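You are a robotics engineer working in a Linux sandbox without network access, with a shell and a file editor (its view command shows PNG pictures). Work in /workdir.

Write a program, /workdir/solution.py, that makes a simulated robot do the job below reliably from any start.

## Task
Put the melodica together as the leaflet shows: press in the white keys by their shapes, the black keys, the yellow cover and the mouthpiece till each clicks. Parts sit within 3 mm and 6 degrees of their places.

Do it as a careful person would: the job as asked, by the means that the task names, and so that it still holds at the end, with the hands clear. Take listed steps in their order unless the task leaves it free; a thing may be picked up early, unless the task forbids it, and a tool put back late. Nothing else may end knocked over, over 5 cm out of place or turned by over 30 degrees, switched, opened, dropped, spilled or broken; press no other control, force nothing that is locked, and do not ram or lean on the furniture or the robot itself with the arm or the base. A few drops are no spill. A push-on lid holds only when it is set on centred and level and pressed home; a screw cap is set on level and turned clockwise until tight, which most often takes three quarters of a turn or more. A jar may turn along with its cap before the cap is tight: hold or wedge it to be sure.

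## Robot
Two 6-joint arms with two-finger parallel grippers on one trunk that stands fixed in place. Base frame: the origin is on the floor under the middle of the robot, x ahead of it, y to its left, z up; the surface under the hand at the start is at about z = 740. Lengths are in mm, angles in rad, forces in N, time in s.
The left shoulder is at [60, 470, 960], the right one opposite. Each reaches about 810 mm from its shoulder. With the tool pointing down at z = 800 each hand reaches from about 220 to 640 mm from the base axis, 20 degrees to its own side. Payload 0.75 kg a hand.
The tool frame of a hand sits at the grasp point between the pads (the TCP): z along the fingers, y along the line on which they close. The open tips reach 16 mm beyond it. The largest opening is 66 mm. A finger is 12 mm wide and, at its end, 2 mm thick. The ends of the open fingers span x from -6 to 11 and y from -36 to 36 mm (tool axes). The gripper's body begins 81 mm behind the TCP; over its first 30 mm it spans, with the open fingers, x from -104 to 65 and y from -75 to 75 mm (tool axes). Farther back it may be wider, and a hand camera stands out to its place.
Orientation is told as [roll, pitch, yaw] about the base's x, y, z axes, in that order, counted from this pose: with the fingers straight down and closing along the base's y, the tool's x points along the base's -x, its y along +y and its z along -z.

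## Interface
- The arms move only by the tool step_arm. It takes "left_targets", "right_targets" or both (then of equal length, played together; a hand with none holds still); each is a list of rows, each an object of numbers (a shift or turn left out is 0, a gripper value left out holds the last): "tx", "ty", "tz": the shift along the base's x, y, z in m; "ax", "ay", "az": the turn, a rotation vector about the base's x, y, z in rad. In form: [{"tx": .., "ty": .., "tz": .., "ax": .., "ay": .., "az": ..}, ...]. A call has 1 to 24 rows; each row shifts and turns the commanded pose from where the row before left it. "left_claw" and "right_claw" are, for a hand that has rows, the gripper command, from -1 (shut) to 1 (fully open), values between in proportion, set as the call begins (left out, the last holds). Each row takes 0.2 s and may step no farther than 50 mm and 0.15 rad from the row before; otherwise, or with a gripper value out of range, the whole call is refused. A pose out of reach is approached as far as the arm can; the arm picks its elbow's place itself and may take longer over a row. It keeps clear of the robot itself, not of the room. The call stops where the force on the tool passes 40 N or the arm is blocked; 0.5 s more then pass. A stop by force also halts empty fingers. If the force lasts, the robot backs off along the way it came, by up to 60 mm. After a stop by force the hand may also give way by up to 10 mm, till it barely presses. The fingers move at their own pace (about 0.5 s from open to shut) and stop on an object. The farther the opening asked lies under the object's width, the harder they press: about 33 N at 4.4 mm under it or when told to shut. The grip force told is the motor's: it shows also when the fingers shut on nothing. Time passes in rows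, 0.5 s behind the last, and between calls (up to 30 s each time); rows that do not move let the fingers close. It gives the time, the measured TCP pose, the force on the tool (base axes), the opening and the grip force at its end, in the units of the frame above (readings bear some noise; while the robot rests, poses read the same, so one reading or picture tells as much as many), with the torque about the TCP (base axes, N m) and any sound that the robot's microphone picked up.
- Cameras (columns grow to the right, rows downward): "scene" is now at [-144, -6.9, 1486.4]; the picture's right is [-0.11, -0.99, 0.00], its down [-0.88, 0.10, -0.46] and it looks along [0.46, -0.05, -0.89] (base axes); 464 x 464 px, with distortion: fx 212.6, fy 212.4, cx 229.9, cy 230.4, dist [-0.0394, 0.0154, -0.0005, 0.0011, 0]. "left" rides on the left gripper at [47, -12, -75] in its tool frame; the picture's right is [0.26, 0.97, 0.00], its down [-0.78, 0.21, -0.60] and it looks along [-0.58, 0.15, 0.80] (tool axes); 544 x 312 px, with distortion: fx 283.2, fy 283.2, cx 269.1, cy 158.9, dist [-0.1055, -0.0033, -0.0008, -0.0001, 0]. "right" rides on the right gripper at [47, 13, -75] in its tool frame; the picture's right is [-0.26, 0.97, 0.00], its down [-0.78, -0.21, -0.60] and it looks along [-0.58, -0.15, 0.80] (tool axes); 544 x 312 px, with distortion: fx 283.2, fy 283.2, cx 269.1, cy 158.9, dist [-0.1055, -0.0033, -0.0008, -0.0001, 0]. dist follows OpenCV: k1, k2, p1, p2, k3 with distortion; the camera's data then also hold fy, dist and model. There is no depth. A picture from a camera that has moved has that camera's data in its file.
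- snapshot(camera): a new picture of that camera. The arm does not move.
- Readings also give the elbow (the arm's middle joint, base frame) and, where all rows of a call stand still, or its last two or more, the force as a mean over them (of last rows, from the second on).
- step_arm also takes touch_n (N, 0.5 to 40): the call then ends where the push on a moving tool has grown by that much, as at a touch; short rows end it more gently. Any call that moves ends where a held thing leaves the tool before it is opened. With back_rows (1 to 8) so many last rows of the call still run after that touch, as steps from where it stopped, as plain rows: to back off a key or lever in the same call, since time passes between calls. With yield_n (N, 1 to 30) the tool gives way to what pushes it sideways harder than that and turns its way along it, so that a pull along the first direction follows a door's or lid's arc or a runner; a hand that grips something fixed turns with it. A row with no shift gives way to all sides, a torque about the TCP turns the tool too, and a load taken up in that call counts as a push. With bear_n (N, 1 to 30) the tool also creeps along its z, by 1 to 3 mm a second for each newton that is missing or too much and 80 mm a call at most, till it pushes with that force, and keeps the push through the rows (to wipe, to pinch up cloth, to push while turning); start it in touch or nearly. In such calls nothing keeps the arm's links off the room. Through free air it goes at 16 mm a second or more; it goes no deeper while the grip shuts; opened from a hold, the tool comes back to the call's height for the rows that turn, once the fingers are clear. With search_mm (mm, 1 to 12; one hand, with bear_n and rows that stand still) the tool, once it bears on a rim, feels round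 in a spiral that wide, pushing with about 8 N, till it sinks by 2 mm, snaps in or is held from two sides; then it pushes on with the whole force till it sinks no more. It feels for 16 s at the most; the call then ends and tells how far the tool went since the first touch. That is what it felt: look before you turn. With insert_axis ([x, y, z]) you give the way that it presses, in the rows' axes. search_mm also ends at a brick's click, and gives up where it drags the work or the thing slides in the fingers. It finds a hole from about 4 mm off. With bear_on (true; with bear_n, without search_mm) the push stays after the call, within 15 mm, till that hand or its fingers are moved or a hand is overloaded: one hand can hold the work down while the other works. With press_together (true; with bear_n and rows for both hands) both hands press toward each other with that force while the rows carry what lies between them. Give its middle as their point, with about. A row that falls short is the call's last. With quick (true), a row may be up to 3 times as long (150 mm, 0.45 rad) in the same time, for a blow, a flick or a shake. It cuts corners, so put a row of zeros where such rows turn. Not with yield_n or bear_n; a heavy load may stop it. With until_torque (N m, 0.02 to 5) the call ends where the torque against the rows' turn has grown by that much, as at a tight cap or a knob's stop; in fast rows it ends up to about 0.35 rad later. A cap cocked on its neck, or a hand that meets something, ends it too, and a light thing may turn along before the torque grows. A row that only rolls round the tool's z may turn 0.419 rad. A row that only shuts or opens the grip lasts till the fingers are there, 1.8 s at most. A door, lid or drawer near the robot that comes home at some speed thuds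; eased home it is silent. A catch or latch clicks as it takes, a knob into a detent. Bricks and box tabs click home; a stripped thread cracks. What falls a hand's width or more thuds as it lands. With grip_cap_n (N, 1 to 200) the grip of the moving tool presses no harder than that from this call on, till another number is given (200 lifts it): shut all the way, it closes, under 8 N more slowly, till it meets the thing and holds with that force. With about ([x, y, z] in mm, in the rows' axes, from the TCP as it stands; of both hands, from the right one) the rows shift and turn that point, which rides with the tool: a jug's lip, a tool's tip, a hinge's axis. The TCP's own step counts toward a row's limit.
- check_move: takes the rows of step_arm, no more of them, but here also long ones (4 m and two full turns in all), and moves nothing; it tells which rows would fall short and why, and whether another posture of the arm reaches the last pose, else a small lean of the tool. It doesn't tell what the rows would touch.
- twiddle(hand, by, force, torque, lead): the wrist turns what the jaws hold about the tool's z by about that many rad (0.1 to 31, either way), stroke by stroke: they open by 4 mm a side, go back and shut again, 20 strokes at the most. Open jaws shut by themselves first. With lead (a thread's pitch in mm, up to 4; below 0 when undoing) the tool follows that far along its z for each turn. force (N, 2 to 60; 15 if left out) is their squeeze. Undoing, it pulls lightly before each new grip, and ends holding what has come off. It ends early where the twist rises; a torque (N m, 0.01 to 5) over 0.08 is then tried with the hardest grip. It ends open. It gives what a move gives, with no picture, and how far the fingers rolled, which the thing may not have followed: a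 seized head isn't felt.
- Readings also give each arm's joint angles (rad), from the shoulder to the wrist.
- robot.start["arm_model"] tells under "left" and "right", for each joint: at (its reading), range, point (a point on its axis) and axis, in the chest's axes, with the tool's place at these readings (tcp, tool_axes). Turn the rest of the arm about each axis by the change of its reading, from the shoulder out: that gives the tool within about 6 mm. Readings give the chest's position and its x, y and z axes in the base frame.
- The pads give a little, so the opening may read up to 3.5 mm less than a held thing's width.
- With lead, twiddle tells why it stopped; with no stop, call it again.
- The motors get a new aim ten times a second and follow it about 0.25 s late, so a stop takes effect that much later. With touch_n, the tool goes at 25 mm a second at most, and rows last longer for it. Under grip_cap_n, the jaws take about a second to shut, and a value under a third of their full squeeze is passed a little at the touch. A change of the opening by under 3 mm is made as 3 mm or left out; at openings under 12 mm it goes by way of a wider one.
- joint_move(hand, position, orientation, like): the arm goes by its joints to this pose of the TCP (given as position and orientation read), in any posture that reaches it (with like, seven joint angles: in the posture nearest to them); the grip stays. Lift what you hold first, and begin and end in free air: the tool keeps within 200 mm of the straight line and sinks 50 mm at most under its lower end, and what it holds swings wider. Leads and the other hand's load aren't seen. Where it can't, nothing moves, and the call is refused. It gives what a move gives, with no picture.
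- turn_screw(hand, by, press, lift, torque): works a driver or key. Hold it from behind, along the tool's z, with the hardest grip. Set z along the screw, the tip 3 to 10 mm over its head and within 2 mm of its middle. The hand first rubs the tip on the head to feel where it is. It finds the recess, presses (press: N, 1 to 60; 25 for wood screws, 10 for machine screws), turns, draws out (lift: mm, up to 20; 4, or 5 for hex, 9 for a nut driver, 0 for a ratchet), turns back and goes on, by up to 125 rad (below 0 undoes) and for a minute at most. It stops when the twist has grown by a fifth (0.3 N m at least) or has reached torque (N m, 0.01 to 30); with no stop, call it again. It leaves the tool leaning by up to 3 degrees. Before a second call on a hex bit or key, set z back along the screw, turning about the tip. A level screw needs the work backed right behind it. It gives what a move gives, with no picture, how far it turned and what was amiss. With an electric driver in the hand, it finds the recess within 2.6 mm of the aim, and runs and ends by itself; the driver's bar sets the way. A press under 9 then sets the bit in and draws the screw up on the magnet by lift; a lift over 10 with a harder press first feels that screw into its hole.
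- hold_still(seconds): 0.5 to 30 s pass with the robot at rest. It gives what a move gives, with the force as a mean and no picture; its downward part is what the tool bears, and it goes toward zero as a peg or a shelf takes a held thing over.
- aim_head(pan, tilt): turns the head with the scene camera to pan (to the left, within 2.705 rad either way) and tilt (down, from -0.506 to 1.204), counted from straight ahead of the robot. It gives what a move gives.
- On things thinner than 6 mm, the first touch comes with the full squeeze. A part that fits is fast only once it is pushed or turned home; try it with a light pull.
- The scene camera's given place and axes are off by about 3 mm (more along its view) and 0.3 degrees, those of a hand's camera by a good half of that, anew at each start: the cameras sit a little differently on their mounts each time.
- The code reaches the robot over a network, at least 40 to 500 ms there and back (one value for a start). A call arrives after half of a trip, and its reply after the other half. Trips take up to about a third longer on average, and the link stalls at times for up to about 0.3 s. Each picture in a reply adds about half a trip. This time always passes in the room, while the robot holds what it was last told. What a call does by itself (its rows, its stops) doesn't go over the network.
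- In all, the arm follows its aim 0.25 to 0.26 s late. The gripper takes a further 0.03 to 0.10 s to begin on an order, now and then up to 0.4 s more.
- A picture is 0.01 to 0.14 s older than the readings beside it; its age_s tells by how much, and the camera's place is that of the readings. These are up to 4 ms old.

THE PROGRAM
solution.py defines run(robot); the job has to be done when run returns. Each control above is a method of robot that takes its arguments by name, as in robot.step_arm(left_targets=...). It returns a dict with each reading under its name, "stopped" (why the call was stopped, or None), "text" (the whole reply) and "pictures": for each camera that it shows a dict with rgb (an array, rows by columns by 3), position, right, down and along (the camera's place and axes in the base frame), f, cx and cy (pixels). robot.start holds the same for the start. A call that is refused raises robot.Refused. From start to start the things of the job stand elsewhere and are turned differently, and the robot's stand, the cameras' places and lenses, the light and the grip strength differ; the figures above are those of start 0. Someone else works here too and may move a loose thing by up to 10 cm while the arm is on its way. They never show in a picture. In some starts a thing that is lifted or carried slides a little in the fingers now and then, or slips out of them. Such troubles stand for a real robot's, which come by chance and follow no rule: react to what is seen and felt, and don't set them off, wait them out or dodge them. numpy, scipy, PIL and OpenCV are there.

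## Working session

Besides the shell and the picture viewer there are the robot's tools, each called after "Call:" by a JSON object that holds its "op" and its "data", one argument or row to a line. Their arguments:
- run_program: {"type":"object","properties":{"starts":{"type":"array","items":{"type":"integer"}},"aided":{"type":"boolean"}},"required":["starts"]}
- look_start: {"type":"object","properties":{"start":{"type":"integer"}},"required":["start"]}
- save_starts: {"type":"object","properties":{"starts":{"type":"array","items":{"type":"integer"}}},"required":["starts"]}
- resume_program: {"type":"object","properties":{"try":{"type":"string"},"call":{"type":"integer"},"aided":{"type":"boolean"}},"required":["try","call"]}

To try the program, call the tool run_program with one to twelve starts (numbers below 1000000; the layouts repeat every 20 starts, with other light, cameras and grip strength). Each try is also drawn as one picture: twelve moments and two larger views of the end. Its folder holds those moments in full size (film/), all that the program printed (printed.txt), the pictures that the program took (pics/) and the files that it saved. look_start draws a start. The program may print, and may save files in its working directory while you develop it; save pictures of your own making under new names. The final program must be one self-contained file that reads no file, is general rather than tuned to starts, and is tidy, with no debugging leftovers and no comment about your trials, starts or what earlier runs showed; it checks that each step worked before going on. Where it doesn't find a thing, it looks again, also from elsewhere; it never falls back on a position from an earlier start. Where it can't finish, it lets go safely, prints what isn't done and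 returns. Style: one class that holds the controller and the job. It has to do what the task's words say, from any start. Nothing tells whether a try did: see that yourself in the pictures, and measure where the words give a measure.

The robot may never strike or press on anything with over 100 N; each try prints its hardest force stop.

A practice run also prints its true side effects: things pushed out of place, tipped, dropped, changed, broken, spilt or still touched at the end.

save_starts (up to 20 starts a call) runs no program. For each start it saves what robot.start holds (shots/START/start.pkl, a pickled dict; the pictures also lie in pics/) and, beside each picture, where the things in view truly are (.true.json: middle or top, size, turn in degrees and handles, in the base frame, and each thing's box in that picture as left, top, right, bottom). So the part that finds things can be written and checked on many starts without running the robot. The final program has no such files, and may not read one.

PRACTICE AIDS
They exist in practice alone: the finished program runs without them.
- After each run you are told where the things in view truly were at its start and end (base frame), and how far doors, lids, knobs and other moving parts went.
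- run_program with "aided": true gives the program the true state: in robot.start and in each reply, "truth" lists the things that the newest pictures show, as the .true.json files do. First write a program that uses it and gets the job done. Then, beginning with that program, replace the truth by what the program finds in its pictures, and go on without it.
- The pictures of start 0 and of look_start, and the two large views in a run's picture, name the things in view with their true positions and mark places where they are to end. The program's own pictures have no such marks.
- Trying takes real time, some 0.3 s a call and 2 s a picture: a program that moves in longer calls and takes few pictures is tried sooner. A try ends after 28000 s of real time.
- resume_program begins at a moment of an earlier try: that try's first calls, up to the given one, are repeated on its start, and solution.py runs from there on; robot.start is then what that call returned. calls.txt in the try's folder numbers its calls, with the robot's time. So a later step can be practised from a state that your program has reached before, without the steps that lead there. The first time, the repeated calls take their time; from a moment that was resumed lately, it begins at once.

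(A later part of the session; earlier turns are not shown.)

View /workdir/v/a1.png

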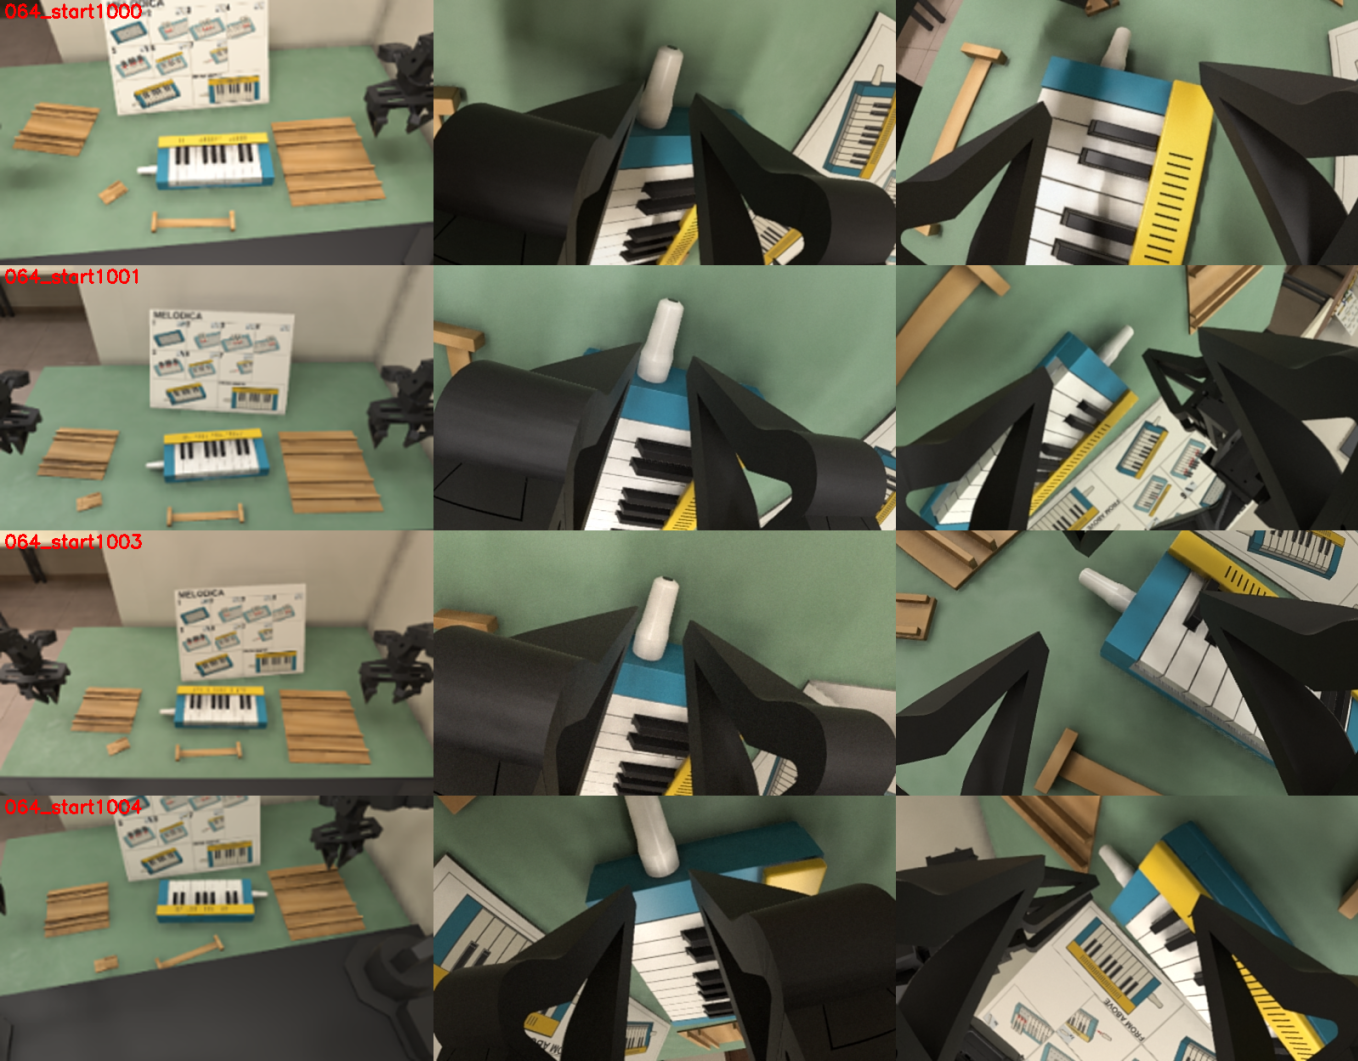

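View /workdir/v/a2.png

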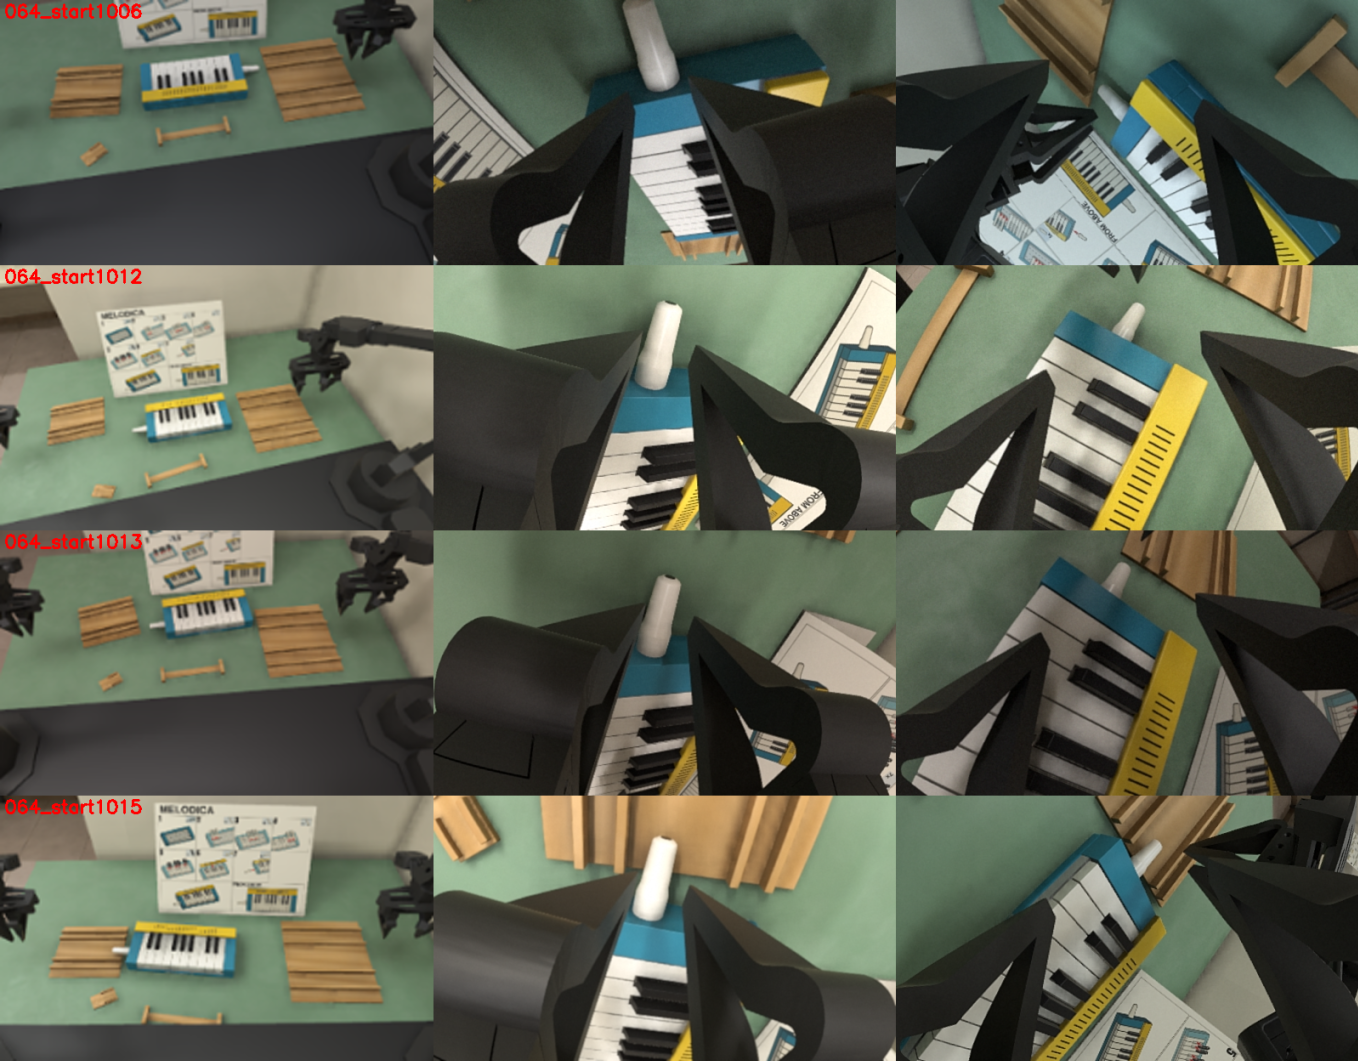

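View /workdir/v/a3.png

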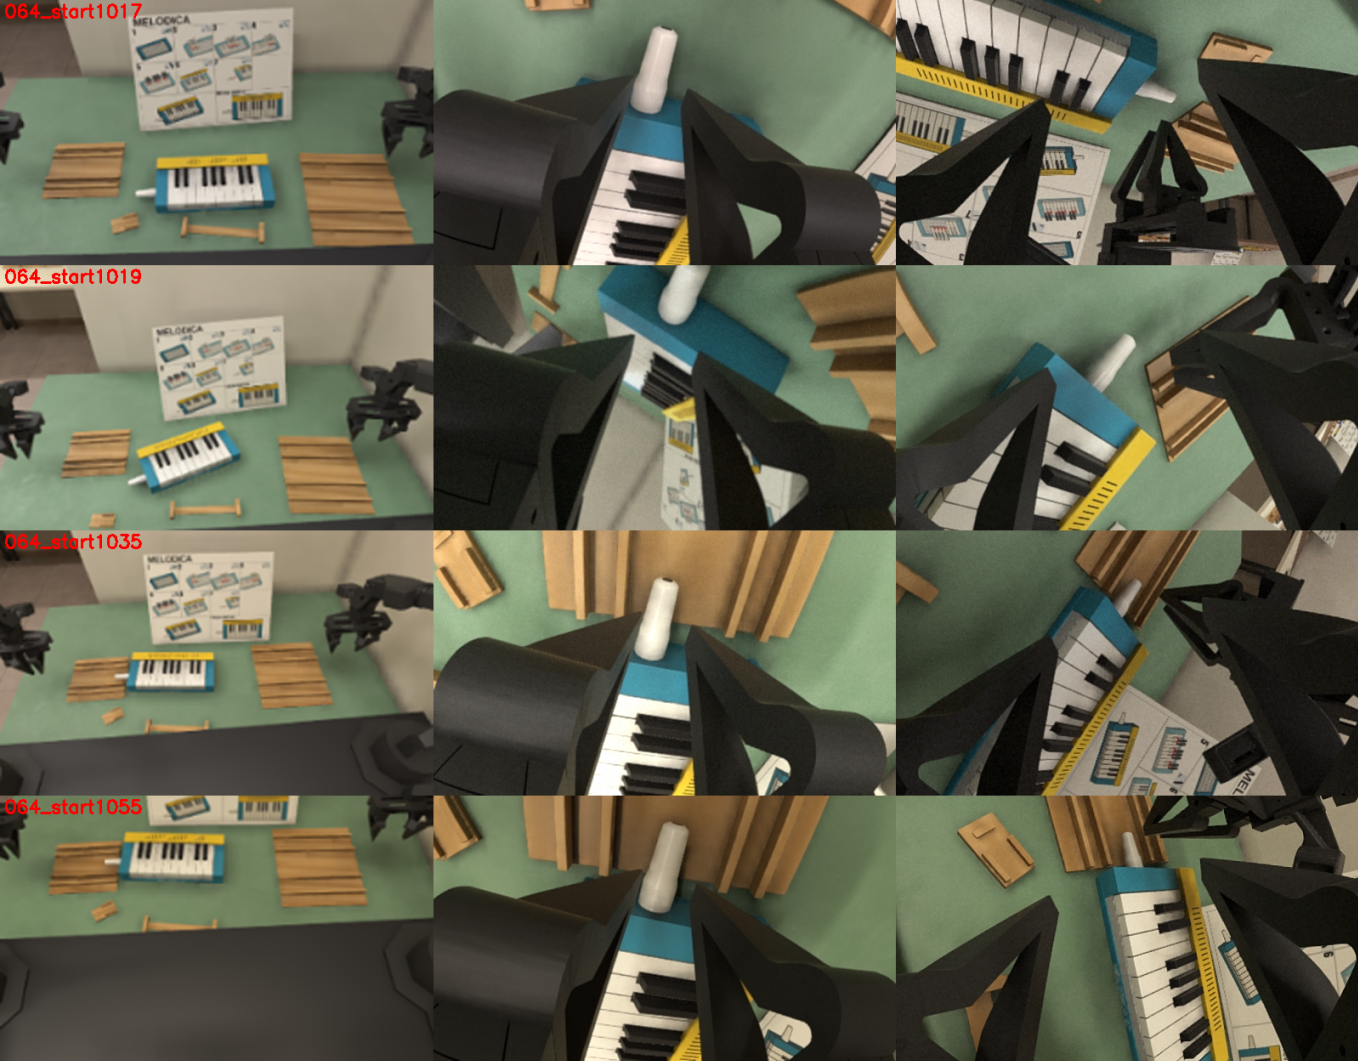

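```bash
cd /workdir && for d in runs/064*; do echo $d $(grep -ci "click" $d/texts.txt) thud $(grep -ci "thud" $d/texts.txt); done; grep -i -o "sound[^\n]*" runs/064_start1012/texts.txt | sort | uniq -c | head; awk '/MARK 13/,/MARK 14/' runs/064_start1012/trace.txt | cut -c1-200; awk '/MARK 13/,/MARK 14/' runs/064_start1013/trace.txt | cut -c1-200
```

```text
runs/064_start1000 0 thud 0
runs/064_start1001 0 thud 0
runs/064_start1003 0 thud 0
runs/064_start1004 0 thud 0
runs/064_start1006 0 thud 0
runs/064_start1012 0 thud 0
runs/064_start1013 0 thud 0
runs/064_start1015 0 thud 0
runs/064_start1017 0 thud 0
runs/064_start1019 0 thud 0
runs/064_start1035 0 thud 0
runs/064_start1055 0 thud 0
#719 t908 MARK 13 cpu 88.72
#719 t908 PICK black left [386.7 176.0 745.5] [1.0 -0.0 0.0] 9.07 ([-2.5 8.4 10.3] [-1.0 0.0 0.0]) ([0.0 -15.9 13.1] [0.0 0.7 -0.7])
#722 t914 take left 0.86 132 31.74 [-0.3 0.9 -0.1 0.6 -0.2 0.5]
#725 t917 take left 0.79 262 59.70 [-0.5 1.0 -0.3 1.2 0.3 0.3]
#729 t922 grip [-0.3 0.6 -0.8 0.0 -0.2 0.1] 20.90 20.60
#731 t923 held left 0.72 93 31.55 [-0.0 0.1 -0.7 -0.3 -0.1 0.2]
#731 t923 CHAIN left 8.31 ([-2.4 8.0 10.4] [-1.0 -0.0 0.0]) ([0.0 -24.0 13.1] [0.0 0.5 -0.9])
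#733 t928 held left 0.79 94 35.75 [0.2 0.1 -0.6 -0.3 0.8 0.2]
#736 t934 take right 0.97 51 5.84 [2.3 -0.5 0.2 -1.2 -0.0 -1.8]
#739 t937 take right 0.90 107 12.50 [2.2 -0.6 -0.2 -1.5 0.0 -1.9]
#742 t940 grip [-0.5 0.0 -1.0 -0.1 -0.2 0.1] 9.20 9.00
#745 t944 held right 0.76 52 2.57 [-14.9 0.2 -6.3 0.6 2.7 -0.4]
#745 t944 CHAIN right 2.51 ([-0.0 -8.8 14.8] [0.0 0.5 -0.9])
#751 t955 body 0.82 [0.2 -0.4 0.1 -0.0 -0.1 0.1] 0.00
#751 t955 bodies ((0.86 728) (0.81 776)) [0.1 0.0 -0.5 0.0 0.0 0.1]
#751 t955 held right 0.92 147 36.40 [12.3 -0.2 6.7 -0.0 -2.3 -0.0]
#751 t955   off [41.4 39.8] 14.58 [-2.3 14.5 40.6 -2.0 0.4 0.0]
#754 t958 body 0.83 [0.1 -0.0 -0.3 -0.0 0.0 0.0] 0.00
#754 t958 bodies ((0.87 682) (0.82 764)) [0.0 0.0 -0.2 0.0 -0.0 0.1]
#754 t958 held right 0.92 128 25.57 [-0.0 -0.0 0.2 -0.1 -0.0 -0.1]
#754 t958   off [16.2 16.1] 1.27 [-0.7 -1.0 16.1 -0.1 0.1 0.1]
#754 t958   line 16.17 1.27 14.50
#755 t960   line 14.43 0.53 8.93
#758 t961 body 0.84 [0.1 0.0 0.2 0.0 -0.0 0.0] 0.00
#758 t961 bodies ((0.85 661) (0.86 752)) [0.1 0.2 -0.4 0.0 -0.0 0.0]
#758 t961 held right 0.96 94 20.74 [-0.2 -0.1 0.3 -0.1 0.2 -0.0]
#758 t961   off [12.2 12.8] 2.11 [-1.7 1.0 12.5 0.7 0.4 0.1]
#758 t961   line 12.78 2.11 14.50
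#759 t962   line 16.58 1.25 14.50
#760 t963   line 14.76 0.48 9.26
#763 t964 body 0.83 [-0.1 -0.0 -0.1 0.0 -0.0 0.0] 0.00
#763 t964 bodies ((0.83 661) (0.85 775)) [0.3 0.1 -0.2 0.0 -0.0 0.0]
#763 t964 held right 0.97 77 16.02 [-0.3 -0.0 0.4 -0.1 0.5 0.1]
#763 t964   off [9.1 9.5] 0.88 [0.7 -0.4 9.3 0.5 0.0 -0.3]
#764 t967 push 7 0 [1.0 -0.9 -4.9] None
#766 t967 body 0.82 [1.7 -1.2 0.1 0.0 0.0 0.1] 0.00
#766 t967 bodies ((0.83 622) (0.84 805)) [0.4 0.3 -0.4 0.0 -0.1 0.1]
#766 t967 held right 0.96 79 11.17 [0.0 -0.0 -0.4 0.1 -0.1 0.1]
#766 t967   off [4.8 5.1] 0.45 [-0.4 -0.1 4.9 0.3 -0.0 -0.1]
#770 t972 body 0.81 [0.4 -0.0 -0.2 -0.0 -0.1 0.0] 0.00
#770 t972 bodies ((0.87 821) (0.79 1056)) [0.4 0.1 -0.2 0.0 -0.0 0.1]
#770 t972 inspect 0.77 79 -1.57 0.71 [-0.6 0.0 -1.6 0.1 -0.2 -0.2]
#783 t988 body 0.80 [0.4 0.1 0.2 0.0 -0.1 -0.0] 0.01
#783 t988 bodies ((0.82 927) (0.82 948)) [0.2 0.1 -0.4 -0.0 0.0 0.1]
#783 t988 inspect 0.75 105 0.11 0.29 [0.0 0.3 0.1 -0.0 0.0 -0.2]
#783 t988 MARK 14 cpu 96.07
#882 t1166 MARK 13 cpu 110.29
#882 t1166 PICK black left [518.9 241.7 750.0] [-1.0 0.0 -0.0] 12.03 ([0.8 -1.8 10.3] [1.0 0.0 0.0]) ([0.0 -24.0 13.1] [0.0 0.5 -0.9])
#885 t1172 take left 0.91 109 25.38 [-0.1 -0.2 -0.1 0.3 -0.2 0.1]
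#885 t1172 rack 1 0.76 176 [0.9 -0.7 0.1]
#888 t1174 take left 0.85 219 45.26 [0.1 -0.0 -0.2 0.5 -0.1 -0.0]
#892 t1179 grip [0.5 0.0 -0.2 -0.1 0.0 0.4] 21.00 20.60
#894 t1181 held left 0.65 91 22.68 [0.2 0.1 -0.9 0.1 0.4 -0.0]
#894 t1181 CHAIN left 8.62 ([1.5 -2.1 10.4] [1.0 0.0 -0.0]) ([0.0 -24.0 13.1] [0.0 0.7 -0.7])
#897 t1188 held left 0.71 91 21.05 [0.1 0.0 -0.1 0.0 0.6 -0.1]
#900 t1192 take right 0.78 42 3.34 [5.7 2.0 -0.1 2.2 0.0 -2.0]
#903 t1195 take right 0.60 101 7.54 [4.4 2.5 -1.1 2.7 0.0 -2.3]
#906 t1198 grip [-0.8 -0.3 -0.2 0.0 -0.2 -0.2] 9.30 9.00
#909 t1202 held right 0.93 59 4.24 [-3.6 0.1 4.1 -0.3 -4.5 0.6]
#909 t1202 CHAIN right 2.70 ([-0.1 -25.5 18.0] [-0.0 0.8 -0.7])
#914 t1211 body 0.82 [-0.2 -0.1 0.1 -0.0 0.1 0.1] 0.00
#914 t1211 bodies ((0.85 751) (0.83 870)) [-0.2 0.4 0.1 -0.0 0.0 0.1]
#914 t1211 held right 0.80 160 25.69 [-2.4 0.1 -2.6 -0.0 5.4 0.2]
#914 t1211   off [40.4 44.7] 0.89 [-0.6 -0.9 42.4 5.4 0.4 -0.3]
#917 t1213 body 0.83 [0.1 -0.0 0.1 0.0 0.0 -0.0] 0.00
#917 t1213 bodies ((0.89 686) (0.84 871)) [-0.5 0.4 0.0 -0.0 0.0 0.1]
#917 t1213 held right 0.75 160 22.59 [0.1 0.1 -0.2 0.2 -0.5 0.1]
#917 t1213   off [17.6 17.1] 0.59 [-0.4 -0.3 17.4 -0.6 0.3 0.3]
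#917 t1213   line 17.63 0.59 12.13
#918 t1215   line 13.55 1.08 8.05
#921 t1216 body 0.84 [-0.3 -0.1 -0.1 0.0 0.0 0.0] 0.00
#921 t1216 bodies ((0.88 655) (0.86 847)) [-0.3 0.5 0.2 -0.0 -0.0 0.1]
#921 t1216 held right 0.86 103 11.32 [-0.1 -0.0 -0.1 0.1 0.2 0.3]
#921 t1216   off [9.6 9.8] 0.34 [-0.1 0.3 9.7 0.3 0.4 -0.1]
#922 t1219 push 7 0 [0.1 -0.9 -4.8] None
#924 t1219 body 0.84 [0.1 -0.1 -0.1 0.0 0.0 -0.0] 0.00
#924 t1219 bodies ((0.87 636) (0.85 853)) [-0.1 0.2 0.2 -0.0 -0.0 0.1]
#924 t1219 held right 0.91 92 8.54 [0.3 -0.0 -0.3 0.3 0.4 0.1]
#924 t1219   off [4.9 5.2] 0.77 [-0.6 -0.4 5.1 0.3 0.7 0.0]
#925 t1222 push 12 0 [0.3 -0.5 -4.3] None
#926 t1224 push 17 0 [-0.8 0.4 -4.4] None
#930 t1228 body 0.81 [-1.3 0.8 0.0 -0.0 -0.0 -0.1] 0.00
#930 t1228 bodies ((0.83 876) (0.84 1131)) [-0.4 0.1 0.3 -0.0 0.0 0.0]
#930 t1228 inspect 0.83 96 1.48 0.11 [-0.0 -0.1 0.8 1.7 -0.0 -0.2]
#940 t1244 body 0.81 [-0.6 0.2 -0.1 0.0 -0.0 -0.1] 0.00
#940 t1244 bodies ((0.83 896) (0.83 1034)) [0.4 0.2 0.5 -0.0 0.0 0.1]
#940 t1244 inspect 0.76 101 1.16 0.64 [-0.3 0.3 0.7 1.2 -0.1 -0.7]
#940 t1244 MARK 14 cpu 115.66
```

```bash
cd /workdir && cat src/p9_fitting.py
```

```text
    # ------------------------------------------------------------ watching the body

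    def work(self):
        """The body with the parts that are in it, as one shape."""
        return assembled(len(self.seated))

    def body_prior(self, shift, turn):
        return dict(prior=stiffness((shift, shift, 0.2), (0.06, 0.06, turn)),
                    mean=flat_pose(*self.body[:2, 3], self.table, yaw_of(self.body)))

    def lookalikes(self):
        """The solids against which the next part does not show: the black keys that are in, if it is one."""
        return [placed(SHAPES["black"].solids[1], self.body @ part.pose) for part in self.seated
                if part.kind == "black" and len(self.seated) < len(KEY_SEATS)]

    def track_body(self, views, screens):
        """Follow the body near its known place; tells whether it is there.

        Its keys and holes repeat, so that edges alone also fit a body that has been moved.
        """
        fit = max((fit_edges(views, self.work(), self.body, reaches=reaches, screens=screens, **self.body_prior(4, 2))
                   for reaches in ((14, 9, 5, 3), (4, 3))), key=lambda fit: fit.share)
        for xs, ys in (([0], (-14, -7, 7, 14)), (PITCH * np.array([-1, -0.5, 0.5, 1]), [0]), ([0], (-7, 7))):
            if fit.share < 0.72:
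                others = [fit_edges(views, self.work(), start, reaches=(9, 5, 3), screens=screens, **self.body_prior(10, 2))
                          for start in fit.pose @ flat_poses(xs, ys, 0, [0])]
                fit = max([fit] + [other for other in others if other.share > fit.share + 0.05], key=lambda one: one.share)
        mismatch = colour_mismatch([without(view, screens + self.leaflet_solids) for view in views], fit.pose, len(self.seated))
        self.note("body", fit.share, twist(inverse(self.body) @ fit.pose) * U, mismatch)
        if mismatch > max(fit.share - 0.38, 0.12) or apart(fit.pose, self.body)[0] > 16 and fit.share < 0.7:
            return False
        self.body = fit.pose
        return True

    def watch(self, hands):
        """Pictures from the hands. The first that shows the body tells where it is; the others are set right by it."""
        views, holder = [self.look(hand) for hand in hands], self.holder()
        screens = self.load_solids(holder, self.tool(holder)) if holder else []
        there = self.track_body(views, screens)
        fits = [(view, fit_edges([view], self.work(), self.body, reaches=(4, 3, 2), screens=screens,
                                 **self.body_prior(0.4, 0.1))) for view in views]
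        self.note("bodies", [(f.share, f.count) for _, f in fits], twist(inverse(fits[0][1].pose) @ fits[-1][1].pose) * U)
        for view, fit in fits:
            view.clear *= bool(fit.share > 0.3 or fit.count < 200)
        fits = [(view, fit) for view, fit in fits if fit.share > 0.4 and fit.count > 30]
        if not there or not fits:
            self.body_astray = True
            raise Setback("the body is not where it was")
        self.body = fits[0][1].pose
        for view, fit in fits:
            view.pose = self.body @ inverse(fit.pose) @ view.pose
        return [without(view, self.lookalikes()) for view in views]

    def post_watch(self, hand, kind, p, postures, elsewhere=False):
        """Take a hand to where its camera adds most to the other's view of a part, and is out of its way."""
        other, arm, probe = OTHER[hand], self.arms[hand], self.blank_view(hand)
        if self.opening(hand) < 50:
            self.grip(hand, FULL_OPENING, 1)
        solids = sum((self.arm_obstacles(other, q) for q in postures), [])
        centre = carry(p, CENTRES[kind])
        for count, farthest in ((300, 240), (1500, 340)):
            tools = self.viewpoints(hand, ring(centre, 2, 25), (120, farthest), 1.15, count, solids)[:100]
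            if elsewhere:
                tools = tools[norm(((tools - self.tool(hand)) @ arm.mount)[:, :3, 3], axis=1) > 60]
            if len(tools) > 25:
                break
        if not len(tools):
            raise Setback("the %s camera cannot get at the seat" % hand)
        first = true_tool(other, self.arms[other].errors, postures[-1])
        screens = [placed(one, first) for one in hand_solids(other, 14)] + self.ground()[1:5]
        ray = unit((inverse(p) @ first @ self.arms[other].mount)[:3, 3] - CENTRES[kind])
        merits = []
        for tool in tools:
            probe.pose = tool @ arm.mount
            slope = visible_edges(without(probe, self.lookalikes()), shaded(kind), p, screens).slope
            ends, depth = np.minimum(np.abs([slope[:, LENGTHWISE[kind]], slope @ ray]), 2).sum(1) + 1e-3
            merits.append(1 / (1 / ends + 2 / depth) / (3000 + effort_between(self.joints_for(hand, tool), arm.q)))
        self.travel(hand, tools[np.argmax(merits)])

    def find_body_again(self):
        """Look for a body that has been moved, from above and then from near by; propped up, it stays astray."""
        for hand in HANDS:
            self.park(hand)
        rough = find_body(self.overview(), self.mat)
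        rough = rough @ flat_pose(0, 0, self.table - rough[2, 3], np.pi * (rough[:2, 0] @ self.body[:2, 0] < 0))
        views = self.views_round(OTHER[self.holder() or "left"], carry(rough, BODY_Z * UP), 3)
        fit = max((fit_edges(views, self.work(), start, stiffness((10, 10, 0.2), (0.06, 0.06, 4)), (12, 8, 5, 3, 2))
                   for start in [self.body, *rough @ flat_poses((-10, 0, 10), (-12, 0, 12, 24), 0, [0])]),
                  key=lambda fit: fit.share)
        self.note("again", fit.share, twist(inverse(self.body) @ fit.pose) * U, twist(inverse(rough) @ fit.pose) * U)
        if fit.share < 0.6:
            propped = max((fit_edges(views, self.work(), start @ tilt, stiffness(10, 3), (16, 12, 8, 5, 3, 2))
                           for start in (fit.pose, rough) for tilt in PROPPED), key=lambda fit: fit.share)
            self.note("propped", propped.share, twist(inverse(fit.pose) @ propped.pose) * U)
            fit = propped if propped.share > fit.share + 0.15 else fit
        if fit.share < 0.35:
            raise Setback("the body was not made out")
        self.body, self.body_astray = fit.pose, fit.pose[2, 2] < np.cos(0.9 * DEG)

    def best_place(self, kind):
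        """Where the body should stand for the next part: near its own place, in easy reach, and with room round it."""
        steps = np.arange(-30, 31, 6)
        places = np.concatenate([[self.body], self.home @ flat_poses(steps, steps, 0, [0])])
        off = norm(places[:, :2, 3] - self.home[:2, 3], axis=1)
        solids = self.obstacles()[1 + len(self.work_solids()):]
        stretch = np.maximum(places[:, 0, 3] - 455, 0) * (kind != "mouthpiece")
        cost = np.minimum(off / 12, 7) ** 2 + stretch / 2.5 - room(places, BODY.points, solids, 14) / 3
        cost[1:] += 20 * (off[1:] > 31)
        cost[0] += 20 * (off[0] > 38) + (apart(self.body, self.home)[1] / (6 * DEG)) ** 2 - 5 + 100 * self.body_astray
        if kind == "mouthpiece":
            way = np.vstack([ring(carry(SOCKET, (-out, 0, 0)), 0, 10) for out in range(0, 73, 4)])
            cost += np.minimum(barrier(room(places, way, solids, 15) - 1.5, 5), 8) * 3
        for place in places[np.argsort(cost)]:
            gaps = room([blend(self.body, place, share) for share in np.linspace(0, 1, 15)], BODY.points, solids, 1)
            if gaps.min() > gaps[0] - 4:
                break
        return place

    def slide_body(self, place):
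        """Slide the body to a place by a part that is in it near its middle, if one can be held."""
        options = []
        for seated, hand in itertools.product(self.seated[::-1], HANDS):
            if abs(seated.pose[0, 3]) < 35 and apart(place, self.body)[0] > 0.1:
                holds = self.picks(hand, Record(kind=seated.kind, pose=self.body @ seated.pose))
                holds.pose = seated.pose @ holds.pose
                holds = charged(holds, self.stance_costs(hand, place @ holds.pose, holds.opening, self.fixtures)
                                + norm(spread_out(holds.pose, [TIP])[:, 0, :2], axis=1) / 30 - holds.width / 10)
                options += [(hand, hold) for hold in each(varied(holds, 1))]
        if options:
            hand, hold = min(options, key=lambda option: option[1].cost)
            self.park(OTHER[hand])
            self.grip(hand, hold.opening, 1)
            self.travel(hand, self.above(hand, self.body @ hold.pose @ pose(-25 * UP)))
            self.settle(hand, self.body @ hold.pose @ pose(-15 * UP))
            self.settle(hand, self.body @ hold.pose, 2)
            self.grip(hand, 0, 4)
            grasp = inverse(self.body) @ self.tool(hand)
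            for _ in range(2):
                self.straight(hand, place @ grasp, 4, free=False)
            self.note("slide", hand, twist(inverse(self.body) @ place) * U, twist(inverse(self.body) @ self.tool(hand) @ inverse(grasp)) * U, self.opening(hand), hold.width)
            self.body, self.body_astray = place, True
            self.let_go(hand, hold.opening)
            self.find_body_again()

    # ------------------------------------------------------------ setting parts in

    def push(self, ways, forces, far=20.0):
        """Push with each hand its way, harder each time, till a click is heard or a hand has gone so far.

        A single hand also gives up once it slides off sideways or meets the force limit. Against
        each other the arms are so soft that a hard push has to be short, or they count as blocked.
        """
        starts, clicks = {hand: self.tool(hand) for hand in ways}, self.clicks
        for force in forces:
            commands, quick = {}, len(ways) > 1 and force > FORCES[1]
            for hand, way in ways.items():
                gone = (self.tool(hand) - starts[hand])[:3, 3] @ way
                q, ahead = (self.joints_for(hand, shifted(starts[hand], (gone + more) * way)) for more in (0, 2))
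                lead = force * way @ jacobian(hand, q)[:3] / JOINT_STIFFNESS
                sliding = np.clip((ahead - q) / 0.001, -1, 1)
                commands[hand] = [self.command_for(hand, q + share * (lead + ahead - q), min(3 * share, 1) * sliding)
                                  for share in (SHORT_PULSE if quick else PULSE)]
            self.send(self.within_row_limits(commands, 2.9 if quick else 1), quick=quick)
            self.note("push", force, self.clicks - clicks, *[(self.tool(h) - starts[h])[:3, 3] @ self.body[:3, :3] for h in ways], self.reading["stopped"])
            moves = {hand: (self.tool(hand) - starts[hand])[:3, 3] for hand in ways}
            astray = self.reading["stopped"] or any(norm(np.cross(moves[hand], way)) > 5 for hand, way in ways.items())
            if self.clicks > clicks or max(map(norm, moves.values())) > far or astray and len(ways) == 1:
                break

    def brace(self, hand):
        """Set a hand's open fingers against the body's far end, in line with the socket."""
        tools = []
        for tilt, turn, height in itertools.product(np.arange(-10, 41, 10) * DEG, (0, np.pi), (22, 27)):
            tool = pose((0, SOCKET[1, 3], height), rotations(1, tilt) @ FINGERS_DOWN @ rotations(2, turn)) @ pose(-TIP)
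            tips = carry(tool, hand_points(hand, 40, True)[0])
            tools.append(shifted(tool, (BODY.corners[:, 0].max() - tips[tips[:, 2] < BODY_Z, 0].min(), 0, 0)))
        clear = self.body @ shifted(np.array(tools), (7, 0, 0))
        cost = (self.stance_costs(hand, clear, 40, self.obstacles()) + clear[:, 2, 3] / 5 + 8 * clear[:, 2, 2]
                - 2 * clear[:, :3, 0] @ self.body[:3, 0])
        if np.isinf(cost.min()):
            raise Setback("the body's far end is out of reach")
        self.grip(hand, 40, 1)
        self.travel(hand, self.above(hand, clear[cost.argmin()]))
        self.settle(hand, clear[cost.argmin()], 2)
        self.straight(hand, self.body @ shifted(tools[cost.argmin()], (0.5, 0, 0)), 3, free=False)

    def ways_in(self, hand, kind):
        """Which way a hand pushes a part home, and the other hand the body if it would slide."""
        way = self.body[:3, :3] @ INWARD[kind]
        return {hand: way, OTHER[hand]: -way} if kind == "mouthpiece" else {hand: way}

    def insert(self, hand, seat):
        """Line the held part up with its seat, start it there and let go."""
        held, other = self.arms[hand].held, OTHER[hand]
        kind, mouth = held.kind, MOUTH[held.kind]
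        seat = seat @ SYMMETRY[kind][self.setting_costs(hand, kind, seat, self.hold_of(hand)).argmin()]

        def goal(out):
            return self.body @ shifted(seat, -out * INWARD[kind]) @ inverse(held.pose)

        def offsets():
            return misfit(kind, inverse(self.body @ seat) @ self.tool(hand) @ held.pose)

        def post(elsewhere):
            self.post_watch(other, kind, goal(mouth + 5) @ held.pose,
                            self.joints_for(hand, np.array([hover, goal(0)])), elsewhere)

        def measure(moves):
            views = self.watch((hand, other))
            while not self.track_held(hand, views, self.ground()[1:]) and moves:
                if len(views) > 1 + moves:
                    raise Setback("the part was not made out in the fingers")
                post(True)
                views = [view for view in views if view.hand == other] + self.watch((hand, other))
            if moves and kind in TAIL:
                self.check_shape(hand, views)
            self.note("  off", offsets().outs, offsets().beside, twist(inverse(self.body @ seat) @ self.tool(hand) @ held.pose) * U)
            return offsets()

        def at_mouth(off):
            return off.out < mouth + 1.7 and off.beside < 1.3 or off.out < mouth - 0.2 and off.beside < 2.5

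        def landed(off):
            gap = room(self.tool(hand), hand_points(hand, round(held.width), True)[0], self.work_solids(), 3)[0]
            return kind in PEGS and gap < (2.2 if "push" in done else 1) and off.out < mouth + 0.5 and off.beside < 1.2

        def started(off):
            return (self.clicks > clicks or off.out < STARTED + 0.3 and off.beside < 2
                    or off.outs.min() < STARTED - 2 and off.out < mouth + 1.3 and off.beside < 1.4)

        hover, clicks = self.above(hand, goal(mouth + 8)), self.clicks
        self.travel(hand, hover)
        post(False)
        measure(2)
        if np.isinf(self.setting_costs(hand, kind, seat, self.hold_of(hand), STARTED + 1.2).min()):
            raise Setback("the part has shifted in the fingers")
        self.settle(hand, goal(mouth + 8), 3)
        measure(2)
        if kind == "mouthpiece":
            self.brace(other)
        aim, done, self.standing = np.inf, ["move"], clicks
        for _ in range(40):
            off = measure(0) if aim < mouth + 2 or done[-1] != "move" else offsets()
            if started(off) or done.count("push") == 4:
                break
            if landed(off) and "regrip" not in done:
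                done.append("regrip")
                self.grip_higher(hand)
            elif at_mouth(off) and done[-1] != "push":
                done.append("push")
                self.push(self.ways_in(hand, kind), FORCES[:min(1 + done.count("push"), 3)], max(off.out - 5, 0))
            else:
                done.append("move")
                onward = off.beside < 1.1 and aim > mouth - 3 and not at_mouth(off)
                aim = min(max(off.out - 5.5, mouth - 1.5), aim - 2.5) if onward else mouth + 5.5
                self.note("  line", off.out, off.beside, aim)
                self.straight(hand, goal(aim), 6, free=aim > mouth + 3.5)
                if self.reading["stopped"]:
                    break
        if not started(off):
            self.straight(hand, goal(mouth + 8), 6, free=False)
            raise Setback("the part did not find its seat")
        if self.clicks == clicks and np.ptp(off.outs) < 3:
            free = kind != "cover" and crowding(hand, goal(0)[None], held.width, self.obstacles(), np.zeros(1))[0] < np.inf
            if free or off.out > STARTED - 1:
                self.push(self.ways_in(hand, kind), FORCES[1:2 + free * (2 if kind == "mouthpiece" else 1)])
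        self.let_go(hand, held.width + 6)

    def inspect(self, hand, kind, seat):
        """How a part stands in or on its seat; None if it is not there. After a click it is most likely home."""
        views, loose = self.watch((hand, OTHER[hand])), np.abs(INWARD[kind]) > 0

        def best(starts, prior):
            fits = [fit_edges(views, shaded(kind), self.body @ start, prior, reaches, self.ground()[1:])
                    for start in starts for reaches in ((5, 3, 2), (2, 2))]
            for fit in fits:
                vars(fit).update(vars(misfit(kind, inverse(self.body @ seat) @ fit.pose)))
                fit.merit = fit.share + 0.15 * (abs(fit.out) < 1.8 and self.clicks > self.standing)
            return max(fits, key=lambda fit: fit.merit)

        fit = best([shifted(seat, -out * INWARD[kind]) for out in (0, 3, 6, 9)],
                   stiffness(np.where(loose, 4, 0.3), np.where(np.arange(3) == LENGTHWISE[kind], 0.3, 1)))
        if fit.merit < 0.72 and kind in PEGS:
            feet = seat @ flat_poses((-2, 2), (-6, -2, 2), 0, [0])
            astray = best([foot @ pose(turn=roll * np.eye(3)[LENGTHWISE[kind]]) @ pose(PEG_LENGTH * UP)
                           for foot in feet for roll in (-0.3, 0, 0.3)], stiffness(2, 3))
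            fit = astray if astray.share > max(fit.merit + 0.08, 0.6) else fit
        self.note("inspect", fit.share, fit.count, fit.out, fit.beside, twist(inverse(self.body @ seat) @ fit.pose) * U, pic=(views, [(SHAPES[kind], fit.pose)]))
        return fit if fit.merit > 0.58 else None

    def press(self, kind, seat, outs, forces):
        """Press a standing part home with closed fingertips, a slanting cover at its high end; tells which hand did it."""
        spot = PRESS_SPOTS[kind] + outs.max() * UP
        if kind == "cover" and np.ptp(outs) > 2:
            spot[0] = 0.7 * PEGS[kind][outs.argmax()][0]
        spot = carry(self.body @ seat, spot)
        turns = corners_of(np.arange(8) * np.pi / 4, (0, 0.2, 0.4), np.arange(12) * np.pi / 6)
        tools = shifted(leaning(*turns.T), spot + 6 * UP) @ pose(-TIP)
        costs = {hand: self.stance_costs(hand, tools, 0, self.obstacles()) + 30 * tools[:, 2, 2]
                 + effort_between(self.joints_for(hand, tools), self.arms[hand].q) / 300 for hand in HANDS}
        hand = min(HANDS, key=lambda hand: costs[hand].min())
        if np.isinf(costs[hand].min()):
            raise Setback("the seat is out of reach")
        tool, clicks = tools[costs[hand].argmin()], self.clicks
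        self.grip(hand, 0, 1)
        self.travel(hand, self.above(hand, shifted(tool, 12 * UP)))
        self.settle(hand, tool, 1.5)
        self.straight(hand, shifted(tool, -8 * UP), 4, free=False)
        if self.clicks == clicks:
            self.push({hand: -UP}, forces)
        self.straight(hand, shifted(tool, 30 * UP), free=False)
        self.grip(hand, 40)
        return hand

    def press_mouthpiece(self, seat, out):
        """Take the started mouthpiece anew, near the socket, and push it home against the other hand."""
        part = Record(kind="mouthpiece", pose=self.body @ shifted(seat, -out * INWARD["mouthpiece"]))
        hand = "left" if self.body[1, 0] < 0 else "right"
        holds = self.picks(hand, Record(kind=part.kind, pose=self.body @ shifted(seat, 2 * INWARD[part.kind])))
        if not len(holds.cost):
            raise Setback("the mouthpiece is out of reach")
        self.brace(OTHER[hand])
        lever = -spread_out(holds.pose, [TIP])[:, 0, 0]
        self.take(hand, part, some(holds, (holds.cost + lever / 5).argmin()), self.ground()[1:])
        self.push(self.ways_in(hand, part.kind), FORCES)
        self.let_go(hand, self.arms[hand].held.width + 8)
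        return hand

    def mount(self, kind, seat):
        """Put one part in, or go on with it."""
        self.attempts[len(self.seated)] += 1
        if self.holder():
            self.standing = None
            if self.attempts[len(self.seated)] % 2:
                self.put_down(self.holder())
        if self.body_astray:
            self.find_body_again()
        if self.body_astray and not self.holder():
            self.slide_body(self.best_place(kind))
        if self.standing is None and not self.holder():
            self.clear_doubts(kind)
            started = [part for part in self.parts if part.kind == kind and self.in_seat(part, seat)]
            self.forget(started)
            self.standing = self.clicks if started else None
        if self.standing is None:
            if not self.holder() and not any(map(self.on_body, self.parts)):
                self.slide_body(self.best_place(kind))
            hand = self.fetch(kind, seat)
            self.insert(hand, seat)
        else:
            hand = self.face(kind, seat)
        self.drive_home(hand, kind, seat)

    def drive_home(self, hand, kind, seat):
        """Press a started part till it is heard and seen to be home; one that has missed its holes counts as loose."""
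        for presses in range(3):
            if kind == "mouthpiece" or presses:
                self.rise(OTHER[hand])
                self.post_watch(OTHER[hand], kind, self.body @ seat, [self.arms[hand].q])
            off = self.inspect(hand, kind, seat)
            if not off or off.missed:
                self.find_body_again()
                off = self.inspect(self.face(kind, seat), kind, seat)
            if not off:
                self.standing = None
                self.doubts.append((self.body @ seat)[:3, 3])
                raise Setback("the part did not stay in its seat")
            clicked, on_rim = self.clicks > self.standing, off.out > MOUTH[kind] - 0.8
            heard, seen = clicked and off.out < 2.5 + 0.75 * presses, presses == 2 and off.out < 1.5 and off.share > 0.65
            if (heard or seen) and not off.missed:
                self.standing = None
                self.seated.append(Record(kind=kind, pose=seat))
                return
            if (off.missed or on_rim and presses) and (presses == 2 or not clicked):
                self.standing = None
                self.parts.append(Record(**vars(off), kind=kind, failures=1))
                raise Setback("the part has missed its seat")
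            if presses < 2 and kind == "mouthpiece":
                hand = self.press_mouthpiece(seat, off.out)
            elif presses < 2:
                hand = self.press(kind, seat, off.outs, FORCES[1:3 if clicked or on_rim else 4 + presses])
        raise Setback("the part did not go home")

    def in_seat(self, part, seat):
        """Whether a part that has just been found as a loose one may in fact be started in the seat."""
        offs = [misfit(part.kind, p) for p in inverse(self.body @ seat) @ part.pose @ SYMMETRY[part.kind]]
        return not part.failures and any(off.out < MOUTH[part.kind] and off.beside < 6 for off in offs)

    def face(self, kind, seat):
        """Point both cameras at a seat; tells the nearer hand."""
        centre = carry(self.body @ seat, CENTRES[kind])
        hand = "left" if centre[1] > 0 else "right"
        tools = self.viewpoints(hand, centre, (140, 220), 0.6, 40, [])
        if not len(tools):
            raise Setback("the %s camera cannot get at the seat" % hand)
        self.travel(hand, tools[0])
        self.post_watch(OTHER[hand], kind, self.body @ seat, [self.arms[hand].q])
        return hand

    # ------------------------------------------------------------ the job

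    def persist(self, tries, step, *arguments):
        """Do a step, reporting each setback and starting anew; tells the last setback if it never worked."""
        for _ in range(tries):
            try:
                for hand in HANDS:
                    self.rise(hand)
                step(*arguments)
                return None
            except (Setback, self.robot.Refused) as setback:
                trouble = str(setback)
                self.note("SETBACK", trouble)
                print("Part %d, at %.0f s: %s." % (min(len(self.seated) + 1, len(JOB)), self.reading["time_s"], trouble))
        return trouble

    def assemble(self):
        """The whole job, in the leaflet's order."""
        trouble = self.persist(5, self.calibrate) or self.persist(3, self.take_stock)
        for kind, seat in JOB:
            trouble = trouble or self.persist(12, self.mount, kind, seat)
        self.finish(trouble)

    def finish(self, trouble):
        """Free the hands, take them clear and tell what is not done."""
        if self.holder():
            self.persist(3, self.put_down, self.holder())
        if not trouble and apart(self.body, self.home)[0] > 40:
            self.persist(1, self.slide_body, self.best_place("mouthpiece"))
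        for hand in HANDS:
            self.persist(3, self.park, hand)
        if trouble:
            left = collections.Counter(NAMES[kind] for kind, _ in JOB[len(self.seated):])
            print("Stopped: %s. Not in place: %s." % (trouble, ", ".join("%d x %s" % (n, name) for name, n in left.items())))
        else:
            print("All parts are in place.")


def run(robot):
    Assembler(robot).assemble()
```

```bash
cd /workdir && grep -n "clicks" src/p5_controller.py; sed -n '1,3p' runs/064_start1012/texts.txt | cut -c1-400; cat pc.py; python pc.py 064_start1012 $(seq 764 783) | cut -c1-260;  python pc.py 064_start1013 $(seq 922 940) | cut -c1-260
```

```text
93:        self.clicks, self.attempts = 0, collections.Counter()
149:        self.clicks += any(line.startswith("heard") and ("snap" in line or "click" in line)
#1 snapshot {'camera': 'scene'}

#2 step_arm {'left_targets': 8, 'quick': True}
# pc.py RUN call...  -> v/a.png raw pictures of these snapshot calls
import sys,glob,os
from sheet import sheet
run='runs/'+sys.argv[1]
snaps=[int(l.split()[0]) for l in open(run+'/calls.txt') if 'snapshot' in l]
pics=sorted([f for f in glob.glob(run+'/pics/*.png') if not os.path.basename(f).startswith('000_')],key=lambda f:int(os.path.basename(f).split('_')[0]))
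print(len(snaps),len(pics))
m=dict(zip(snaps,pics)); ns=[max(k for k in m if k<=int(a)) for a in sys.argv[2:]]
sheet([m[n] for n in ns],'v/a.png',int(os.environ.get('C',3)),float(os.environ.get('SC',1)),[str(n) for n in ns])
385 385
480 480
```

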